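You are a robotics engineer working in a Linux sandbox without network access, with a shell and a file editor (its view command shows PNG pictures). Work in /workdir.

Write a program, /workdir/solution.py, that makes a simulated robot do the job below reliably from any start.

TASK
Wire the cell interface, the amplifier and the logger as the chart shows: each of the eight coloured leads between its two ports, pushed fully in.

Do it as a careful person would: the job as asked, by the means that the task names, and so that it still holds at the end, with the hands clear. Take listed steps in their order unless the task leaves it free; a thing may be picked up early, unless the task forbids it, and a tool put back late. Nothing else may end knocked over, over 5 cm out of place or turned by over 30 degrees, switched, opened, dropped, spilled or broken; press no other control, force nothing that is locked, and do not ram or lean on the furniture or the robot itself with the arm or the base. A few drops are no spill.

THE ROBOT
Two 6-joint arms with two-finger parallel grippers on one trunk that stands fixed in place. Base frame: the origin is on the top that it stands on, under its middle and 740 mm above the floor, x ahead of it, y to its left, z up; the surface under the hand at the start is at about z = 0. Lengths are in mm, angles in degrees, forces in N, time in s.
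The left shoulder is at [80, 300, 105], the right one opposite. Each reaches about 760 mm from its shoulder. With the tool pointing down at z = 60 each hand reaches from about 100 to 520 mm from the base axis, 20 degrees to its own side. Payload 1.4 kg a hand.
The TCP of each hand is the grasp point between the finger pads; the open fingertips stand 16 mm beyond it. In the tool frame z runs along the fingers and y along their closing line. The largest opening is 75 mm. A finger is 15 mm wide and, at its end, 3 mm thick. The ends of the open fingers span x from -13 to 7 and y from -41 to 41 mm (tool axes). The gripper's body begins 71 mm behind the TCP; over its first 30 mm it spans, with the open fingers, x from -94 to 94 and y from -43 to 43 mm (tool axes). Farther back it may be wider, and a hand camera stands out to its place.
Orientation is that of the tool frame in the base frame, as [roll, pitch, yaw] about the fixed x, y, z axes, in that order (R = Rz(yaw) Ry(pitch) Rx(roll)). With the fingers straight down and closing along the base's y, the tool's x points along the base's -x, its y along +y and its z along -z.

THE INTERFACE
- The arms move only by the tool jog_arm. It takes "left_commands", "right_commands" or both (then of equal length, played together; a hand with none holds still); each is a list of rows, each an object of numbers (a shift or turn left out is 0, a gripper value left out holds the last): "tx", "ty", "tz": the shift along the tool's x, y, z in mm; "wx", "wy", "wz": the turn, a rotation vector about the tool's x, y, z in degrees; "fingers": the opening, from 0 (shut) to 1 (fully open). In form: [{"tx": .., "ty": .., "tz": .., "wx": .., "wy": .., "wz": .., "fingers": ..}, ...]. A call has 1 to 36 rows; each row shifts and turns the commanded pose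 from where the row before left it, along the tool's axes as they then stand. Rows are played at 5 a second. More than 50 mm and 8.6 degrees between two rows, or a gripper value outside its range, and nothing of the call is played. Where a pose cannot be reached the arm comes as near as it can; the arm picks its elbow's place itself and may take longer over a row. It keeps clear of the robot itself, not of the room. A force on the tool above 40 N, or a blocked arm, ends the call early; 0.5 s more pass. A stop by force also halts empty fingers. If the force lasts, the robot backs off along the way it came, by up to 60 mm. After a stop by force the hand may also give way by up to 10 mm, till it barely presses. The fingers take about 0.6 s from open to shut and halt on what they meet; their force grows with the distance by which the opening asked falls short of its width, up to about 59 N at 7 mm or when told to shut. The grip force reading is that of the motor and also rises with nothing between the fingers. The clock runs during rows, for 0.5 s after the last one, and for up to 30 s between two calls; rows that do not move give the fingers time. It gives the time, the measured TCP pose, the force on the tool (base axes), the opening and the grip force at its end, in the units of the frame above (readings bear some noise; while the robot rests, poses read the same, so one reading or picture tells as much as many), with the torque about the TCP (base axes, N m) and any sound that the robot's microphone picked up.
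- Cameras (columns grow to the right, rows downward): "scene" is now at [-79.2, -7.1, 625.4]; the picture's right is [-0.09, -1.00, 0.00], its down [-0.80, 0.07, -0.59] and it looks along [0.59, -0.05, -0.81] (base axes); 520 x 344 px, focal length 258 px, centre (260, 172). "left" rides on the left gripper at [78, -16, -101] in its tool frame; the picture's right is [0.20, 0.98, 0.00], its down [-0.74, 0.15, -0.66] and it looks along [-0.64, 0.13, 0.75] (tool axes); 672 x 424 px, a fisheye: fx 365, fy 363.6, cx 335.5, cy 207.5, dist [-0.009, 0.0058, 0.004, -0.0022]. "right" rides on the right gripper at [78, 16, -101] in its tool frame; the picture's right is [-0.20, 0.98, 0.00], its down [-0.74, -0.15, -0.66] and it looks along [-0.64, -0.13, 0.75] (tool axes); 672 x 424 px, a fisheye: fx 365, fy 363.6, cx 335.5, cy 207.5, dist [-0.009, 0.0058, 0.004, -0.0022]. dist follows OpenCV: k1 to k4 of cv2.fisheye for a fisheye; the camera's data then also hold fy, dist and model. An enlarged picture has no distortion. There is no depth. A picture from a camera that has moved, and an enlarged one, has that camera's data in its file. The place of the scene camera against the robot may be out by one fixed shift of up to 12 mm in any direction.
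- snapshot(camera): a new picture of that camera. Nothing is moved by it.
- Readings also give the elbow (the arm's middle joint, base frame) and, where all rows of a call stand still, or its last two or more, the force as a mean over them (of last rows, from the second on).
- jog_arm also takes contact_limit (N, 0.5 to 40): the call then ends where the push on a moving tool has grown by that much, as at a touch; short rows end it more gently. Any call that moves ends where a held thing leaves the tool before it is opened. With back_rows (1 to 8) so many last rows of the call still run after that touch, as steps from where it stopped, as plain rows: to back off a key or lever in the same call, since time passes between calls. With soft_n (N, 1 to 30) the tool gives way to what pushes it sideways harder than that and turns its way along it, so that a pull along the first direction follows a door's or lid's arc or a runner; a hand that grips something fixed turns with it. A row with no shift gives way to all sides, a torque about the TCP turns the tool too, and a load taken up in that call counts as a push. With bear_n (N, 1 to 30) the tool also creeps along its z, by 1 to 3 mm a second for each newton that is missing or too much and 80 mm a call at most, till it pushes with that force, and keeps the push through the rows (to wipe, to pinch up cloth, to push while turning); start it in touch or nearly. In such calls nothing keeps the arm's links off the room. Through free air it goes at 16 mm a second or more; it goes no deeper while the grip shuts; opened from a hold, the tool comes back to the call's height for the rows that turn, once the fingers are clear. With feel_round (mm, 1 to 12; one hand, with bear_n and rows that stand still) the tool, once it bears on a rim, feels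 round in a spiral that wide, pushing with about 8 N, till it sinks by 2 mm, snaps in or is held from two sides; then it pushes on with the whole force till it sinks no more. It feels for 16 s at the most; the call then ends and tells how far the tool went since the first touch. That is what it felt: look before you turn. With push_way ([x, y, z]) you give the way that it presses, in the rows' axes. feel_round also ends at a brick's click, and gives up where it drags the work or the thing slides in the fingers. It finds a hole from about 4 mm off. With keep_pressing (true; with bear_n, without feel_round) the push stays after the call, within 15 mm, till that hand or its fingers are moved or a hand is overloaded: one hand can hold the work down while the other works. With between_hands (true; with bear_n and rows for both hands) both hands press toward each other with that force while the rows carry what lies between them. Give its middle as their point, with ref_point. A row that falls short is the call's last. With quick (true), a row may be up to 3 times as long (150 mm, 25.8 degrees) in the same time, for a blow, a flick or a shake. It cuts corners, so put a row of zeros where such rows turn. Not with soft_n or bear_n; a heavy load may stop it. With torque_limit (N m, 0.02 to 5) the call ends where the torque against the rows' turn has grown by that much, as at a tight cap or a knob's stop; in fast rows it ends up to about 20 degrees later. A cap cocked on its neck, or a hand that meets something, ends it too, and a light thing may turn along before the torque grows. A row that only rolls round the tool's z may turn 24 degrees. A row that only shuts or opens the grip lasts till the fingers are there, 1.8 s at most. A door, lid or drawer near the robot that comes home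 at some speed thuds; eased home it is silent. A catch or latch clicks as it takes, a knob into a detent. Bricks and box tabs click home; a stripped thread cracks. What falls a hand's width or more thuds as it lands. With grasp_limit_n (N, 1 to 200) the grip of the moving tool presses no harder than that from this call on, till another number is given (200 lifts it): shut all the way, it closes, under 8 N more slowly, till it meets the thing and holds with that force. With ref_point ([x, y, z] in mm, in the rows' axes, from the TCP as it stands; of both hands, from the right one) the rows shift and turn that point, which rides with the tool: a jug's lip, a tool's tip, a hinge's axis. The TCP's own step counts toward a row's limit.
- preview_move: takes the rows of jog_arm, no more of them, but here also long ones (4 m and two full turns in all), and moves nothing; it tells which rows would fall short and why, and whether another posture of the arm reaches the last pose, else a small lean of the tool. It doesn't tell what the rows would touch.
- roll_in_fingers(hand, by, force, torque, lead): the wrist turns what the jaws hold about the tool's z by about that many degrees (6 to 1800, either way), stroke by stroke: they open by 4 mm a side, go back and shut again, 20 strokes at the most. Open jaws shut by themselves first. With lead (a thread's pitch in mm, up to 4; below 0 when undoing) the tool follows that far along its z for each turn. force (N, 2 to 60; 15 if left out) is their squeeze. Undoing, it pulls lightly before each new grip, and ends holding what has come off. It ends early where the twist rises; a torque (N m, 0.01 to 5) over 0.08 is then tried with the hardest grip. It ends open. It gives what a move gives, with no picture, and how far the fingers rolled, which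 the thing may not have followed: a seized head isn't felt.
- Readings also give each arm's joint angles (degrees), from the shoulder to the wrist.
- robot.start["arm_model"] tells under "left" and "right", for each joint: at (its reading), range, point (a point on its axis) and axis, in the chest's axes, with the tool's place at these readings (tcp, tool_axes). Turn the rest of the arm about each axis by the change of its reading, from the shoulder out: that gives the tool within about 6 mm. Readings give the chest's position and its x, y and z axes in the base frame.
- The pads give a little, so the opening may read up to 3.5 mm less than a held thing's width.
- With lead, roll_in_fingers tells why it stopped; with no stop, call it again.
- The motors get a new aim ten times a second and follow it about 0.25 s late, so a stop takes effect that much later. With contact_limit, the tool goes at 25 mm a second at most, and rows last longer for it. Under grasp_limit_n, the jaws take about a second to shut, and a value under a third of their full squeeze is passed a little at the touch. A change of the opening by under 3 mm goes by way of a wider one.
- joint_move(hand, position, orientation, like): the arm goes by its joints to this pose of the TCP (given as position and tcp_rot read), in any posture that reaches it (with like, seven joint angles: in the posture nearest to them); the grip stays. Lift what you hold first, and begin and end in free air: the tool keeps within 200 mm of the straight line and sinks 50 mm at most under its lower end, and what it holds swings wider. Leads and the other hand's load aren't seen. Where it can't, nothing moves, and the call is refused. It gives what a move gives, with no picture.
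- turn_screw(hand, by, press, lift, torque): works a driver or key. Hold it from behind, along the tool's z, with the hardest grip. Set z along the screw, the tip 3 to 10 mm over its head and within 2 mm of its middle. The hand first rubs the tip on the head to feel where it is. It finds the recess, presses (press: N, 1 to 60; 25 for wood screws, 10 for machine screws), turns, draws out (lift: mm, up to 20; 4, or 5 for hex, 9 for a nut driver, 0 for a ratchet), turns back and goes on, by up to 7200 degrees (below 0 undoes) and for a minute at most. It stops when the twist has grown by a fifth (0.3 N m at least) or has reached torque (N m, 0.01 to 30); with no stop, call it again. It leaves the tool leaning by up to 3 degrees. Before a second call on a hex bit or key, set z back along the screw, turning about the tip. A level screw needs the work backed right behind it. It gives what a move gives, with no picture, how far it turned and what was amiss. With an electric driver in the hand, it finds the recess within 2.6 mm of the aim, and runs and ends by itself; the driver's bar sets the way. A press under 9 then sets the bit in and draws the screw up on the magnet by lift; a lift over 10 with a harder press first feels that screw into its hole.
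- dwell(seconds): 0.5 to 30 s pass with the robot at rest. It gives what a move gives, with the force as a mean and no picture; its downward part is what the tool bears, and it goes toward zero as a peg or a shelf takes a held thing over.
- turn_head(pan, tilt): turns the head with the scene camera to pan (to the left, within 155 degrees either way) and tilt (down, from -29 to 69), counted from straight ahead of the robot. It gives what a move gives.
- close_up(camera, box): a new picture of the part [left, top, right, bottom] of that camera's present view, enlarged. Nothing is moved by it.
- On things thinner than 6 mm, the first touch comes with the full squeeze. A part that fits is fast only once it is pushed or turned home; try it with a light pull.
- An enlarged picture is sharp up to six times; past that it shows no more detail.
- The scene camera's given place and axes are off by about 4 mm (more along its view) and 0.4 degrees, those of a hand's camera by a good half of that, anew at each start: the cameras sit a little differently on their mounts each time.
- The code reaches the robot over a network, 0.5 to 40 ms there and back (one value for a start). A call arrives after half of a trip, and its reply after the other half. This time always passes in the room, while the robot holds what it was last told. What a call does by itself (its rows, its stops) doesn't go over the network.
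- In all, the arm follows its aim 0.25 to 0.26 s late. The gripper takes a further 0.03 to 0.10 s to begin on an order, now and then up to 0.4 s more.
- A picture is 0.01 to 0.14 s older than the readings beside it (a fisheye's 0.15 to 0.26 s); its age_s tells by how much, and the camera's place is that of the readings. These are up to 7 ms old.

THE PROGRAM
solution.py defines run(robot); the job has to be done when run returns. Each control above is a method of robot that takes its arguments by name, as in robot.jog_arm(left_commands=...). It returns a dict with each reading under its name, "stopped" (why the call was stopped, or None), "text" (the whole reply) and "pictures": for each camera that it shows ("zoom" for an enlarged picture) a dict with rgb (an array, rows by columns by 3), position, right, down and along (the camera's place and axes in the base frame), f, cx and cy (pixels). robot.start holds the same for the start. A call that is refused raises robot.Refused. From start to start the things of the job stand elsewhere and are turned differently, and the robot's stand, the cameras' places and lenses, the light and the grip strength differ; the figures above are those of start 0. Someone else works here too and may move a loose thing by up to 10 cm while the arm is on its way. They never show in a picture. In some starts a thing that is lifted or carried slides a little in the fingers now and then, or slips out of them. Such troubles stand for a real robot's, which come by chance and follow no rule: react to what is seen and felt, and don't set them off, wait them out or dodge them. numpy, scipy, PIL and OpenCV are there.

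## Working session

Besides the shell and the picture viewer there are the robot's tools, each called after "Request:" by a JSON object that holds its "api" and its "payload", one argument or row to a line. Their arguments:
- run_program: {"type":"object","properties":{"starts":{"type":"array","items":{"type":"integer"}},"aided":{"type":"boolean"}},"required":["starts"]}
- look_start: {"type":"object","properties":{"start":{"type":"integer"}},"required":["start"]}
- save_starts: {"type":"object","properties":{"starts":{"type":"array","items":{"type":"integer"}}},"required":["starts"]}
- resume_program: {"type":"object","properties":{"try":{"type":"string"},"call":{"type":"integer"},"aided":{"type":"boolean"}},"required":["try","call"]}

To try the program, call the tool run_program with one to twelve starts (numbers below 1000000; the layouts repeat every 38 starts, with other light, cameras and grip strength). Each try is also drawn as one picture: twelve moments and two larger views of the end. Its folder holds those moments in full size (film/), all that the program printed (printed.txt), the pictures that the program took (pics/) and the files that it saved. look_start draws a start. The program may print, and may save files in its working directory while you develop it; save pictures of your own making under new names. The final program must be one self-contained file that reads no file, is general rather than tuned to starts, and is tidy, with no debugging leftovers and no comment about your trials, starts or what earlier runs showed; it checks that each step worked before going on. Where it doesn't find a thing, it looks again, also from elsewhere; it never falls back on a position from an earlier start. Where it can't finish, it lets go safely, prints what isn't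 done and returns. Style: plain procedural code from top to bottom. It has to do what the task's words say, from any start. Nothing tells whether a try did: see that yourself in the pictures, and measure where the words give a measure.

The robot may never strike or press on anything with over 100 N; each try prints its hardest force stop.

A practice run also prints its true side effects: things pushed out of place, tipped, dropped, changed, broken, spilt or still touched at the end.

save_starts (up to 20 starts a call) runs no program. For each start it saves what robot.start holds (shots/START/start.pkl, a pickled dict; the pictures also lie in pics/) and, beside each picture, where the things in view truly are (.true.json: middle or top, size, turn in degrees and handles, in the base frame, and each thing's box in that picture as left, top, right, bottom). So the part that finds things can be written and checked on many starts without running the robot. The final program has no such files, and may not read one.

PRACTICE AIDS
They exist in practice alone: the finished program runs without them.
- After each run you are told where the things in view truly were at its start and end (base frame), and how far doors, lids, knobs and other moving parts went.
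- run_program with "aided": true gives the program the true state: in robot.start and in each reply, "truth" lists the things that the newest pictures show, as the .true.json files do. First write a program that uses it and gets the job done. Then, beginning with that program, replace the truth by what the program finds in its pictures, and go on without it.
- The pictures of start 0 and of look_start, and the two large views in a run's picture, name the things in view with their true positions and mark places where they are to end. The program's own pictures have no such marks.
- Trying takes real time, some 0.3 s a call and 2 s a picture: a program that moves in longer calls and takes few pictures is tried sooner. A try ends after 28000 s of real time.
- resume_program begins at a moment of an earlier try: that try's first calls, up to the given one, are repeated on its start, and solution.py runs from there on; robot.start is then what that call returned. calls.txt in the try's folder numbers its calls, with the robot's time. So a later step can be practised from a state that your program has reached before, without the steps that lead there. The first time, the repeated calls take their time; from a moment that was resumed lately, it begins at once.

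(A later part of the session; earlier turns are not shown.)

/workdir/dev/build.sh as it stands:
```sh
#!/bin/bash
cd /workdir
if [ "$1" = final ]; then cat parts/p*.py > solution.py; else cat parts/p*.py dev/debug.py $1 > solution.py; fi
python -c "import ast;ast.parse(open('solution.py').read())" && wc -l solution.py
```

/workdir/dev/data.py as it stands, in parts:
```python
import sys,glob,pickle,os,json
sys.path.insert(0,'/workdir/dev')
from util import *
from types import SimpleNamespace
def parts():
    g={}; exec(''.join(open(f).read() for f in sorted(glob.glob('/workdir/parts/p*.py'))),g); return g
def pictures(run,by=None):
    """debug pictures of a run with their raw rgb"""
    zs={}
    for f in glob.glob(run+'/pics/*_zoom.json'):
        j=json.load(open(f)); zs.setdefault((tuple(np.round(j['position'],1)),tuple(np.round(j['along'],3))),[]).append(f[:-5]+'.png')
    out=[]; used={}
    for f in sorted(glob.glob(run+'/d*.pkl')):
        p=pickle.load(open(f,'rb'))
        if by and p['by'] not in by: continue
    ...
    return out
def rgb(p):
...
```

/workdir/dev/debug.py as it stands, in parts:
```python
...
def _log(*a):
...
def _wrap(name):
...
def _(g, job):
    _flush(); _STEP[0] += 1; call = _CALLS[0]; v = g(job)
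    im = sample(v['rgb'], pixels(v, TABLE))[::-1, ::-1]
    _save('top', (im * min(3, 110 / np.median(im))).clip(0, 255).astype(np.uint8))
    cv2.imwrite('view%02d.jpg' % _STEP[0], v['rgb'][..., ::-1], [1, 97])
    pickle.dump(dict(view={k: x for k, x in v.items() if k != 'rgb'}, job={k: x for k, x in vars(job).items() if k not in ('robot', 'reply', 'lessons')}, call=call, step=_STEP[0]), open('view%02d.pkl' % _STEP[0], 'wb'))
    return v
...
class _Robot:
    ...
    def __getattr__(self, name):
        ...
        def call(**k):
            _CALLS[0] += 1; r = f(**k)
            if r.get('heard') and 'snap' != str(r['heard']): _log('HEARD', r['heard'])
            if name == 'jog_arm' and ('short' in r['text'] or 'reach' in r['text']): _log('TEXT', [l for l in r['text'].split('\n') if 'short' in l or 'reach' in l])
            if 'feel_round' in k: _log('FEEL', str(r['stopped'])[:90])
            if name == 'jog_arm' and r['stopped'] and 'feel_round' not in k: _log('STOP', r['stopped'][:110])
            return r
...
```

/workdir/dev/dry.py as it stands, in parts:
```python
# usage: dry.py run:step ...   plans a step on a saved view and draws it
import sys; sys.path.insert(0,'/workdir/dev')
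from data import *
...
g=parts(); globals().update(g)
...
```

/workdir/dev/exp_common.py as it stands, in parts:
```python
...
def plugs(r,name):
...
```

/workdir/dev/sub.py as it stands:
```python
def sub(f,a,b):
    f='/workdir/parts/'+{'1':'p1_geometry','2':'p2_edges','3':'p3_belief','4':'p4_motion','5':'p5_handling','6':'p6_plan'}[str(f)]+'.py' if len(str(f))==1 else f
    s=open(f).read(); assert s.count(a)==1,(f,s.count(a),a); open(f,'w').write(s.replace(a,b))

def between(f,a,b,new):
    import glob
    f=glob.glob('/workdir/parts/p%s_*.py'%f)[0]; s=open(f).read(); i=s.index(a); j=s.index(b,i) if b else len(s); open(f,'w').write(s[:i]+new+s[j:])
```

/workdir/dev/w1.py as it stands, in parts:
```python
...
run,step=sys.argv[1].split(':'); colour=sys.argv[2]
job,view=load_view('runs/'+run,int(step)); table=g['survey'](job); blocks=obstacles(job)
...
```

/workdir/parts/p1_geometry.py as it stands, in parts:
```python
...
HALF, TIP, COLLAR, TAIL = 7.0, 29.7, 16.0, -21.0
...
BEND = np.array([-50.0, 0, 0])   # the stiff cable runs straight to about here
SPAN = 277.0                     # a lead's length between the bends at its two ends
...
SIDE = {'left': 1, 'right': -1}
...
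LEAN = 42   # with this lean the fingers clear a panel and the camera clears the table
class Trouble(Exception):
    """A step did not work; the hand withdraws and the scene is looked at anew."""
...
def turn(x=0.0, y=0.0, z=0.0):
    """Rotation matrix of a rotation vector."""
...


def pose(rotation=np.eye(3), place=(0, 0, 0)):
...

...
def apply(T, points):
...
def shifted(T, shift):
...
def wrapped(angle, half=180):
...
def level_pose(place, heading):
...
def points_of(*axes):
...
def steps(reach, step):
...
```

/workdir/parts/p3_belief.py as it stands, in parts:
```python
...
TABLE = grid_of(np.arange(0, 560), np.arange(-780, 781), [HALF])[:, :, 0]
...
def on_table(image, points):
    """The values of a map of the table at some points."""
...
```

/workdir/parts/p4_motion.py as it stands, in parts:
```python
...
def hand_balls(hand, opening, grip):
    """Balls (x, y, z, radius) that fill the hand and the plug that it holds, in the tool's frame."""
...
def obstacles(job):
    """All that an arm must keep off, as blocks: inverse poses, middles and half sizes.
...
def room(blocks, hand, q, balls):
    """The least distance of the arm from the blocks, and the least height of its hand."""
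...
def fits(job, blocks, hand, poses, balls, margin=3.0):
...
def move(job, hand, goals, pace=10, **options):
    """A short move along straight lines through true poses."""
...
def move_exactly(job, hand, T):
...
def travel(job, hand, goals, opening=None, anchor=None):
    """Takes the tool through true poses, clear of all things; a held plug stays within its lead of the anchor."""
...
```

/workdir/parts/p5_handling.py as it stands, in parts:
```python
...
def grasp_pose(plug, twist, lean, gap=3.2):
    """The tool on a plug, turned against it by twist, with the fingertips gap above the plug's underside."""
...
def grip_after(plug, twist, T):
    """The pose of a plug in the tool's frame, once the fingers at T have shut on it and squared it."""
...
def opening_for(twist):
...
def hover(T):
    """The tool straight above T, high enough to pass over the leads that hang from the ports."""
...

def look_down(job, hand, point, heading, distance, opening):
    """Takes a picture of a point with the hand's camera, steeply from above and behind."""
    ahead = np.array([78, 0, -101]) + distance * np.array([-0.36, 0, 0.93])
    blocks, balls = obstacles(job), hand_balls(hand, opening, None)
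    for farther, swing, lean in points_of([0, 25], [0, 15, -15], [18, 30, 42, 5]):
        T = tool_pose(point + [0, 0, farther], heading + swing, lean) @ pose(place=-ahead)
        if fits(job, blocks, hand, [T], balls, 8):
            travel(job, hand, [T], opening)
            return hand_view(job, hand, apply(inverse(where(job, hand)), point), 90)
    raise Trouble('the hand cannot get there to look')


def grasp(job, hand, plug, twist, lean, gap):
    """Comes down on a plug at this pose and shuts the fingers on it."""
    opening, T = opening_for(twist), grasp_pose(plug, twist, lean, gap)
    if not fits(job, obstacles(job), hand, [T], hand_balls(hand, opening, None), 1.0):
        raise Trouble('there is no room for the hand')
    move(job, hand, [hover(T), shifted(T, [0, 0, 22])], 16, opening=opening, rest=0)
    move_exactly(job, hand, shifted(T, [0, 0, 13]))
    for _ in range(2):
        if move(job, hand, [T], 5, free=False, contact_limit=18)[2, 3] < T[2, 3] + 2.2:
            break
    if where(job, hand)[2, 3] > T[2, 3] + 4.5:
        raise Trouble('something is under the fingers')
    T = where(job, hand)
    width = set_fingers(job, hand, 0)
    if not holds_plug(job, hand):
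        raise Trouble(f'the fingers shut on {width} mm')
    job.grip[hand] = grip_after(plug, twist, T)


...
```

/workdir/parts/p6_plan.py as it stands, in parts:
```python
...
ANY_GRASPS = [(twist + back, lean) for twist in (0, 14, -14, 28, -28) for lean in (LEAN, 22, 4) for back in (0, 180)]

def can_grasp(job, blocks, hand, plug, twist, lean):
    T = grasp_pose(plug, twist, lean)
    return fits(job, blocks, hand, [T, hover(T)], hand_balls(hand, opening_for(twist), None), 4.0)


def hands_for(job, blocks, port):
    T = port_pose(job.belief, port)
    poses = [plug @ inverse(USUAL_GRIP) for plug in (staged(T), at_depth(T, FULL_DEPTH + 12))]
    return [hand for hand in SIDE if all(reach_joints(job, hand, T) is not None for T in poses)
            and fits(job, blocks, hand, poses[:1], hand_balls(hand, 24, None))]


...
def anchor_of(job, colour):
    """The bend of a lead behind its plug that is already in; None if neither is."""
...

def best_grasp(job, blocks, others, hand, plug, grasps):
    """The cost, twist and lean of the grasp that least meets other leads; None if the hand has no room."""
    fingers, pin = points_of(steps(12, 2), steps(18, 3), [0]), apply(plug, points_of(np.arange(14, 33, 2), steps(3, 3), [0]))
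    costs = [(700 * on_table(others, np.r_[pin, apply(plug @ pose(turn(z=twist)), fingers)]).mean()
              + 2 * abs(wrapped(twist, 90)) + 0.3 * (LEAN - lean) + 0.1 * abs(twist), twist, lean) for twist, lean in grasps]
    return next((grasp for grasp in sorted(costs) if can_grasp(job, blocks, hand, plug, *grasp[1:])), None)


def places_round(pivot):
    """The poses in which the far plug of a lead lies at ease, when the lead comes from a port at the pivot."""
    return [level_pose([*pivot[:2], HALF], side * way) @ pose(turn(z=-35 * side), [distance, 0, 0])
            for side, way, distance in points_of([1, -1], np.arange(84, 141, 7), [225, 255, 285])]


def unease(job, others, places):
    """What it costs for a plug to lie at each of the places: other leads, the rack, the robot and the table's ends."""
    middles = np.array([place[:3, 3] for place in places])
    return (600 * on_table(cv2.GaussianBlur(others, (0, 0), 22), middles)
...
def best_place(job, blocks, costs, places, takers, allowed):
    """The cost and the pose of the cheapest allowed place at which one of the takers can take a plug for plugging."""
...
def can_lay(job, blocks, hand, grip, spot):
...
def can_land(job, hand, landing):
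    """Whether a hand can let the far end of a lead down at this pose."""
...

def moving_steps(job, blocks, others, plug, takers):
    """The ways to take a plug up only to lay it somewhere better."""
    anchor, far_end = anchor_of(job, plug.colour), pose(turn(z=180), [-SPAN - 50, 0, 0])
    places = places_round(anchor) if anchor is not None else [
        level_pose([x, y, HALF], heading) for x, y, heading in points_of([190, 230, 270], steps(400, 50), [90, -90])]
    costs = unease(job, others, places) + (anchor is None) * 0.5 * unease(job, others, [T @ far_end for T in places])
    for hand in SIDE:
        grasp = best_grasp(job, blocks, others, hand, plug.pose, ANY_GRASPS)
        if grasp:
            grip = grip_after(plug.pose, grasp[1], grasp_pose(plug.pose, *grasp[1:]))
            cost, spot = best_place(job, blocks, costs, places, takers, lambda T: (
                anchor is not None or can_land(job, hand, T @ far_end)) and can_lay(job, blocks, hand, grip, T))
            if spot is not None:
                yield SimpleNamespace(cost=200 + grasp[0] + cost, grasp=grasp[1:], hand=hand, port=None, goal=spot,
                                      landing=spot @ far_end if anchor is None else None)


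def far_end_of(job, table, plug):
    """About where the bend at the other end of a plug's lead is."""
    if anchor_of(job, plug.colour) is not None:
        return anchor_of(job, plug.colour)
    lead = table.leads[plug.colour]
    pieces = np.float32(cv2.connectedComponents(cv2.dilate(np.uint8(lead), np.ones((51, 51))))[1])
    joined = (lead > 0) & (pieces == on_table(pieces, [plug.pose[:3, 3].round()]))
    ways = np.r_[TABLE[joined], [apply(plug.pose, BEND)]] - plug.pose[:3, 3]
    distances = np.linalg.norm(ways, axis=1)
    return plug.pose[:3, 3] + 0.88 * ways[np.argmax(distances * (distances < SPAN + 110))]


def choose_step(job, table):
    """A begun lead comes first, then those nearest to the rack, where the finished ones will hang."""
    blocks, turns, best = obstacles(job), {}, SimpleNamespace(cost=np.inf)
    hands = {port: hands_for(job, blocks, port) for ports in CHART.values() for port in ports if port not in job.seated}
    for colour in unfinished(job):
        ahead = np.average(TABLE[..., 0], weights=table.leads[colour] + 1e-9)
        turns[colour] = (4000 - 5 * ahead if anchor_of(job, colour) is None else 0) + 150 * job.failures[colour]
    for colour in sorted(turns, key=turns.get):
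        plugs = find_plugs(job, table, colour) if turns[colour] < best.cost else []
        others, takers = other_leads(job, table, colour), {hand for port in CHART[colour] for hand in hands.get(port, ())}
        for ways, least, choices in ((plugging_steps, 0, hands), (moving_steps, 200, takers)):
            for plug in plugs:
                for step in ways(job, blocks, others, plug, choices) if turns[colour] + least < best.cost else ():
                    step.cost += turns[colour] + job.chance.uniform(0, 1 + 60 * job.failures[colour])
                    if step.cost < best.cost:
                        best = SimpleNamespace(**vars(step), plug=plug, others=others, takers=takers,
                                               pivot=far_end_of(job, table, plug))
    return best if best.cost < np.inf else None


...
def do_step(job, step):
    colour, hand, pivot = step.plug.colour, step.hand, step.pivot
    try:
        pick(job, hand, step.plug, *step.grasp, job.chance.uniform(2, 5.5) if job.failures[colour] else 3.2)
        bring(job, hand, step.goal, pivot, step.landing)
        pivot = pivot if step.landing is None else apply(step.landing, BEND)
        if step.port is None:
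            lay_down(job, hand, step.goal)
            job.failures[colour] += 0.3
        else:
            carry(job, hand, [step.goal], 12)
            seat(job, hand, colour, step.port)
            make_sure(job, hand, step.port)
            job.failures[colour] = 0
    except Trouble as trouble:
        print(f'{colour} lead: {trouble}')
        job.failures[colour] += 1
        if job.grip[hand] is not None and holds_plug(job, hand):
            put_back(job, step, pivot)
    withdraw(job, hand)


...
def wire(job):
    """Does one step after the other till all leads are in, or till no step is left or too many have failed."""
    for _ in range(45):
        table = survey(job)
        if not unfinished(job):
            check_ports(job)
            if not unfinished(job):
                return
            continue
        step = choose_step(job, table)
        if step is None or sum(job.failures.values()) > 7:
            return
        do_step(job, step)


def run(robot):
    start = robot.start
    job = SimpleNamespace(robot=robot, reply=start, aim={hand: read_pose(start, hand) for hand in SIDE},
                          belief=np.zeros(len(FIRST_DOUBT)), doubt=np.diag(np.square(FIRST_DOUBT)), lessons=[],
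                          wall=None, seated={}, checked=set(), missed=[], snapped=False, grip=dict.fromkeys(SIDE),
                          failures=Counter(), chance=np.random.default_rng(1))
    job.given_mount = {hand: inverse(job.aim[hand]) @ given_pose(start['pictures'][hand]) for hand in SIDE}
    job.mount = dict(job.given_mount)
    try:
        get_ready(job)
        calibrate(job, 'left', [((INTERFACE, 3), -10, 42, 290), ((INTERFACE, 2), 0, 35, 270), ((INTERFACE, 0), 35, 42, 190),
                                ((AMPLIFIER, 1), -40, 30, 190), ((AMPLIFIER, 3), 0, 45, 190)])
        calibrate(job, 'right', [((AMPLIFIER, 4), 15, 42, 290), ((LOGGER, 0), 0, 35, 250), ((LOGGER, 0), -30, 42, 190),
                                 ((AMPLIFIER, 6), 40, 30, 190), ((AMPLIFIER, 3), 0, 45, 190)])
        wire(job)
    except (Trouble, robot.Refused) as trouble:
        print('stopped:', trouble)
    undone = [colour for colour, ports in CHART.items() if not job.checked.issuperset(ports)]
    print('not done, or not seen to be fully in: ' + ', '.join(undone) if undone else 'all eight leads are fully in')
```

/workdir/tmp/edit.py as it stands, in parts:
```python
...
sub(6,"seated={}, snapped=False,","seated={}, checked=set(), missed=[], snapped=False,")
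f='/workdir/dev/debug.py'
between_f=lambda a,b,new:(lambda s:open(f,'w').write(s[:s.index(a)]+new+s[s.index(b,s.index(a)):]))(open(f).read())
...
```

```bash
cd /workdir && cat > tmp/e4.py <<'EOF'
import sys; sys.path.insert(0,'/workdir/dev')
from sub import *
between(6,'def far_end_of(','def choose_step(','''def far_end_of(job, table, plug, plugs):
    """About where the bend at the other end of a plug's lead is. plugs: all that were found of that lead."""
    if anchor_of(job, plug.colour) is not None:
        return anchor_of(job, plug.colour)
    if len(plugs) == 2:
        return apply(plugs[plugs[0] is plug].pose, BEND)
    ways = np.r_[TABLE[table.leads[plug.colour] > 0], [apply(plug.pose, BEND)]] - plug.pose[:3, 3]
    distances = np.linalg.norm(ways, axis=1)
    return plug.pose[:3, 3] + 0.88 * ways[np.argmax(distances * (distances < SPAN + 110))]


''')
sub(6,'pivot=far_end_of(job, table, plug))','pivot=far_end_of(job, table, plug, plugs))')
between(6,'def can_grasp(','def hands_for(','')
sub(5,'''def look_down(''','''def can_grasp(job, blocks, hand, plug, twist, lean, margin=4.0):
    T = grasp_pose(plug, twist, lean)
    return fits(job, blocks, hand, [T, hover(T)], hand_balls(hand, opening_for(twist), None), margin)


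def look_down(''')
sub(5,'''    for farther, swing, lean in points_of([0, 25], [0, 15, -15], [18, 30, 42, 5]):''','''    for swing, farther, lean in points_of([0, 15, -15, 35, -35, 70, -70], [0, 25], [18, 30, 42, 5]):''')
between(5,'def grasp(job','    move_exactly(job, hand, shifted(T, [0, 0, 13]))','''def grasp(job, hand, plug, twist, lean, gap):
    """Comes down on a plug at this pose and shuts the fingers on it; twists more or less if room is short."""
    blocks = obstacles(job)
    twists = [twist + off for off in (0, 7, -7, 14, -14, 24, -24) if abs(wrapped(twist + off, 90)) < 30]
    twist = next((twist for twist in twists if can_grasp(job, blocks, hand, plug, twist, lean, 1.5)), None)
    if twist is None:
        raise Trouble('there is no room for the hand')
    T = grasp_pose(plug, twist, lean, gap)
    travel(job, hand, [hover(T)], opening_for(twist))
    move(job, hand, [shifted(T, [0, 0, 22])], 16, rest=0)
''')
between(6,'def best_grasp(','def places_round(','''def best_grasp(job, blocks, others, hand, plug, grasps):
    """The cost, twist and lean of the best grasp: clear of other leads, and unlike those that failed here.

    None if the hand has no room.
    """
    failed = [step.grasp for step in job.failed
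              if step.hand == hand and np.linalg.norm(step.plug.pose[:3, 3] - plug[:3, 3]) < 20]
    pin, costs = apply(plug, points_of(np.arange(14, 33, 2), steps(3, 3), [0])), []
    for twist, lean in grasps:
        fingers = apply(plug @ pose(turn(z=twist)), points_of(steps(12, 2), steps(18, 3), [0]))
        likeness = sum(0.25 + np.exp(-np.hypot(wrapped(twist - t), lean - l) / 25) for t, l in failed)
        costs.append((700 * on_table(others, np.r_[pin, fingers]).mean() + 160 * likeness
                      + 2 * abs(wrapped(twist, 90)) + 0.1 * abs(twist) + 0.3 * (LEAN - lean), twist, lean))
    return next((grasp for grasp in sorted(costs) if can_grasp(job, blocks, hand, plug, *grasp[1:])), None)


''')
between(6,'def moving_steps(','def far_end_of(','''def moving_steps(job, blocks, others, plug, takers):
    """The ways to take a plug up only to lay it, or the lead's other end, where one of the takers can plug it in."""
    anchor, other_end = anchor_of(job, plug.colour), pose(turn(z=180), [-SPAN - 50, 0, 0])
    if anchor is None:
        places = [level_pose([x, y, HALF], side * heading) for x, y, side, heading
                  in points_of([190, 230, 270], steps(400, 50), [1, -1], [90, 75])]
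        costs = unease(job, others, places) + 0.5 * unease(job, others, [T @ other_end for T in places])
    else:
        places = places_round(anchor)
        costs = unease(job, others, places)
    for hand in SIDE:
        grasp = best_grasp(job, blocks, others, hand, plug.pose, ANY_GRASPS)
        if grasp is None:
            continue
        grip = grip_after(plug.pose, grasp[1], grasp_pose(plug.pose, *grasp[1:]))
        for held_end in (np.eye(4), other_end) if anchor is None else (np.eye(4),):
            cost, place = best_place(job, blocks, costs, places, takers, lambda T: (
                (anchor is not None or can_land(job, hand, T @ held_end @ other_end))
                and can_lay(job, blocks, hand, grip, T @ held_end)))
            if place is not None:
                yield SimpleNamespace(cost=200 + grasp[0] + cost, grasp=grasp[1:], hand=hand, port=None,
                                      goal=place @ held_end,
                                      landing=place @ held_end @ other_end if anchor is None else None)


''')
sub(6,'''        job.failures[colour] += 1
''','''        job.failures[colour] += 1
        job.failed.append(step)
''')
sub(6,'failures=Counter(), chance','failed=[], failures=Counter(), chance')
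sub(6,'sum(job.failures.values()) > 7','len(job.failed) > 24')
sub(6,'for _ in range(45):','for _ in range(60):')
EOF
python tmp/e4.py && python - <<'EOF'
import sys; sys.path.insert(0,'/workdir/dev')
from sub import sub
sub('/workdir/dev/debug.py',"if k not in ('robot', 'reply', 'lessons')}","if k not in ('robot', 'reply', 'lessons', 'failed')}")
sub('/workdir/dev/debug.py',"""            if 'feel_round' in k:""","""            if name == 'jog_arm' and _FLY[0]:
                cv2.imwrite('fly%04d_s%02d.jpg' % (_CALLS[0], _STEP[0]), self.r.snapshot(camera='scene')['pictures']['scene']['rgb'][..., ::-1]); _CALLS[0] += 1
            if 'feel_round' in k:""")
open('/workdir/dev/debug.py','a').write('''_FLY = [False]
@_wrap('bring')
def _(g, job, hand, goal, pivot, landing=None):
    _FLY[0] = landing is not None; _log('  bring pivot', pivot)
    try: g(job, hand, goal, pivot, landing)
    finally: _FLY[0] = False
''')
EOF
python dev/w1.py 020_start6:18 white; python dev/w1.py 020_start0:14 white; python dev/dry.py 020_start6:18 020_start36:16 020_start19:2 020_start19:11; grep -A3 '> s11' runs/020_start19/log.txt | cut -c1-200;  grep 'step 11' runs/020_start19/log.txt; dev/build.sh
```

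```text
{(1, 6): ['right'], (2, 0): ['right']} wall -696.0 [array([ 395., -230.]), array([ 395., -323.])]
[282. 306.] 84 1.76
   left (np.float32(0.0), 0, 42) (np.float32(0.0), 0, 42)
   right None None
      left None 204 [ 190. -177.] -90
{(1, 6): ['right'], (2, 0): ['right']} wall -635.0 [array([ 393., -173.]), array([ 392., -265.])]
[281.  58.] -84 1.89
   left (np.float32(2869.234), 0, 42) (np.float32(2869.234), 0, 42)
   right None (np.float32(2887.234), 180, 42)
      left None 3082 [230. -77.] -90
      right None 3120 [ 190. -127.] -90
[283. 414.] 84 1.71
   left (np.float32(0.0), 0, 42) (np.float32(0.0), 0, 42)
   right None None
      left None 213 [230. -77.] -90
020_start6:18 white [282. 306.] 84 left (0, 42) cost 2869 None (array([190., 150.]), 90) cpu 1.4 1.4
   rows 55 cpu 0.3 z 89 190 270 292 376 417 367 339 307 240 152
020_start36:16 purple [169. 508.] 81 left (0, 42) cost 3257 (0, 5) (array([285., 516.]), 70) cpu 1.3 1.6
   rows 87 cpu 0.4 z 93 188 241 266 277 290 326 417 417 417 418 418 400 349 324 276 195 92
020_start19:2 red [336. 272.] 96 left (-12, 42) cost 2248 (0, 0) (array([229.,  43.]), -84) cpu 1.2 4.9
   rows 67 cpu 0.3 z 77 110 171 241 283 311 402 417 417 349 329 288 206 94
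020_start19:11 white [303. 424.] 81 left (0, 42) cost 2879 None (array([230.,  50.]), 90) cpu 1.2 4.2
   rows 58 cpu 0.3 z 93 188 252 287 334 417 403 349 329 286 223 117
[263 t368]    -> s11 black [196. -76.] 108 right grasp 0 42 cost 2967 port (1, 7) land 339 -432 -56 cpu 4.8
[265 t380]   lying off [ 5.2 -5.1  1.2  2.4  1.5 -0.9] score 0.24
[265 t380] >>> black lead: the plug is not where it was
[276 t389] == step 12 seated 4 plugs whi(304,424,81|1.66) whi(298,70,-84|1.63) red(335,272,96|2.05) red(378,-82,-84|2.00) pur(154,42,-105|2.20) pur(246,385,75|2.18)
[263 t368] == step 11 seated 4 plugs whi(298,70,-84|1.62) whi(302,428,87|1.59) bla(200,-30,87|2.13) bla(196,-76,108|1.39)
1682 solution.py
```

View /workdir/tmp/a.jpg

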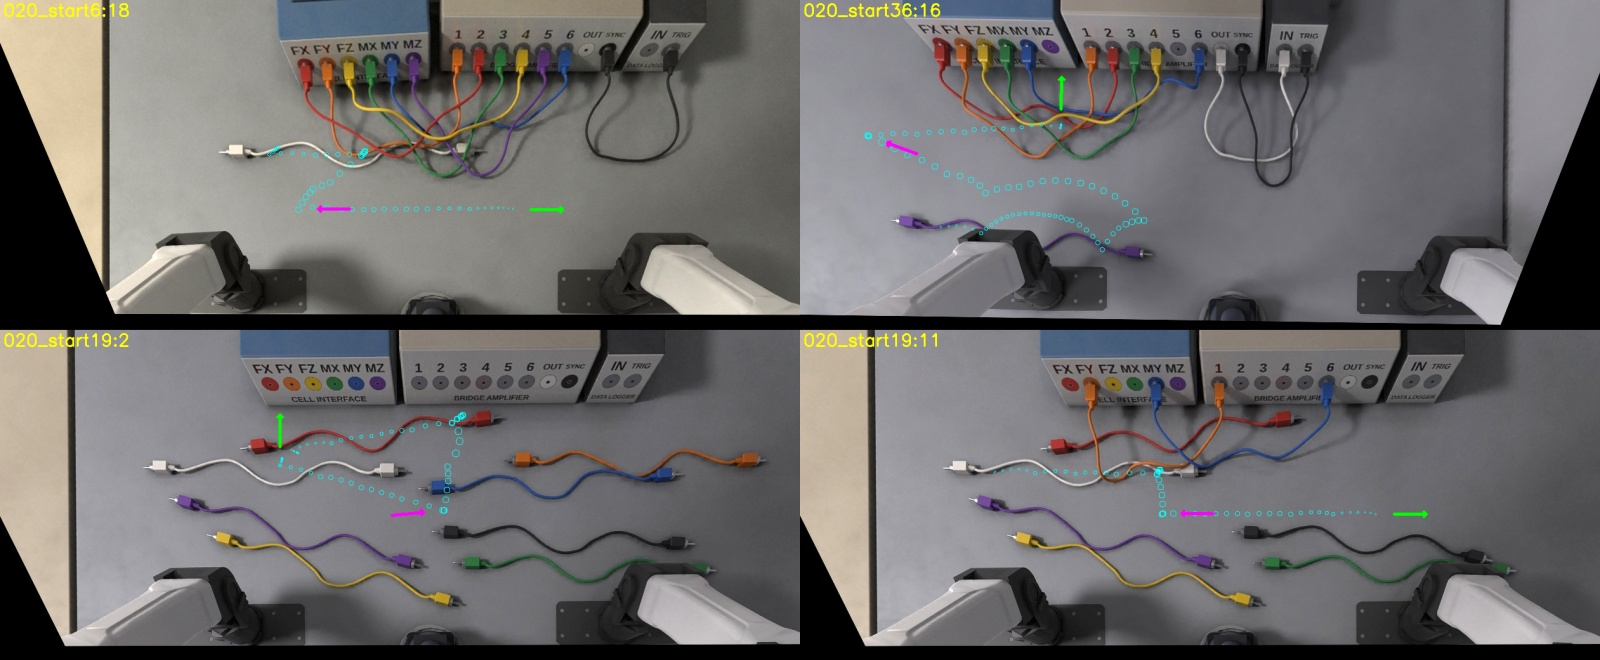

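```bash
cd /workdir && cat > tmp/e5.py <<'EOF'
import sys; sys.path.insert(0,'/workdir/dev')
from sub import *
sub(6,'    if len(plugs) == 2:\n','    if len(plugs) == 2 and plugs[1].score > 1.55:\n')
sub(6,'''                    step.cost += turns[colour] + job.chance.uniform(0, 1 + 60 * job.failures[colour])
''','''                    step.cost += (turns[colour] + 800 * max(0, 1.65 - plug.score)
                                  + job.chance.uniform(0, 1 + 60 * job.failures[colour]))
''')
sub(6,'''    return plug.pose[:3, 3] + 0.88 * ways[np.argmax(distances * (distances < SPAN + 110))]''','''    farthest = np.argmax(distances * (distances < SPAN + 110))
    return plug.pose[:3, 3] + ways[farthest] * max(0.88, 220 / distances[farthest])''')
EOF
python tmp/e5.py; dev/build.sh
```

```text
1684 solution.py
```

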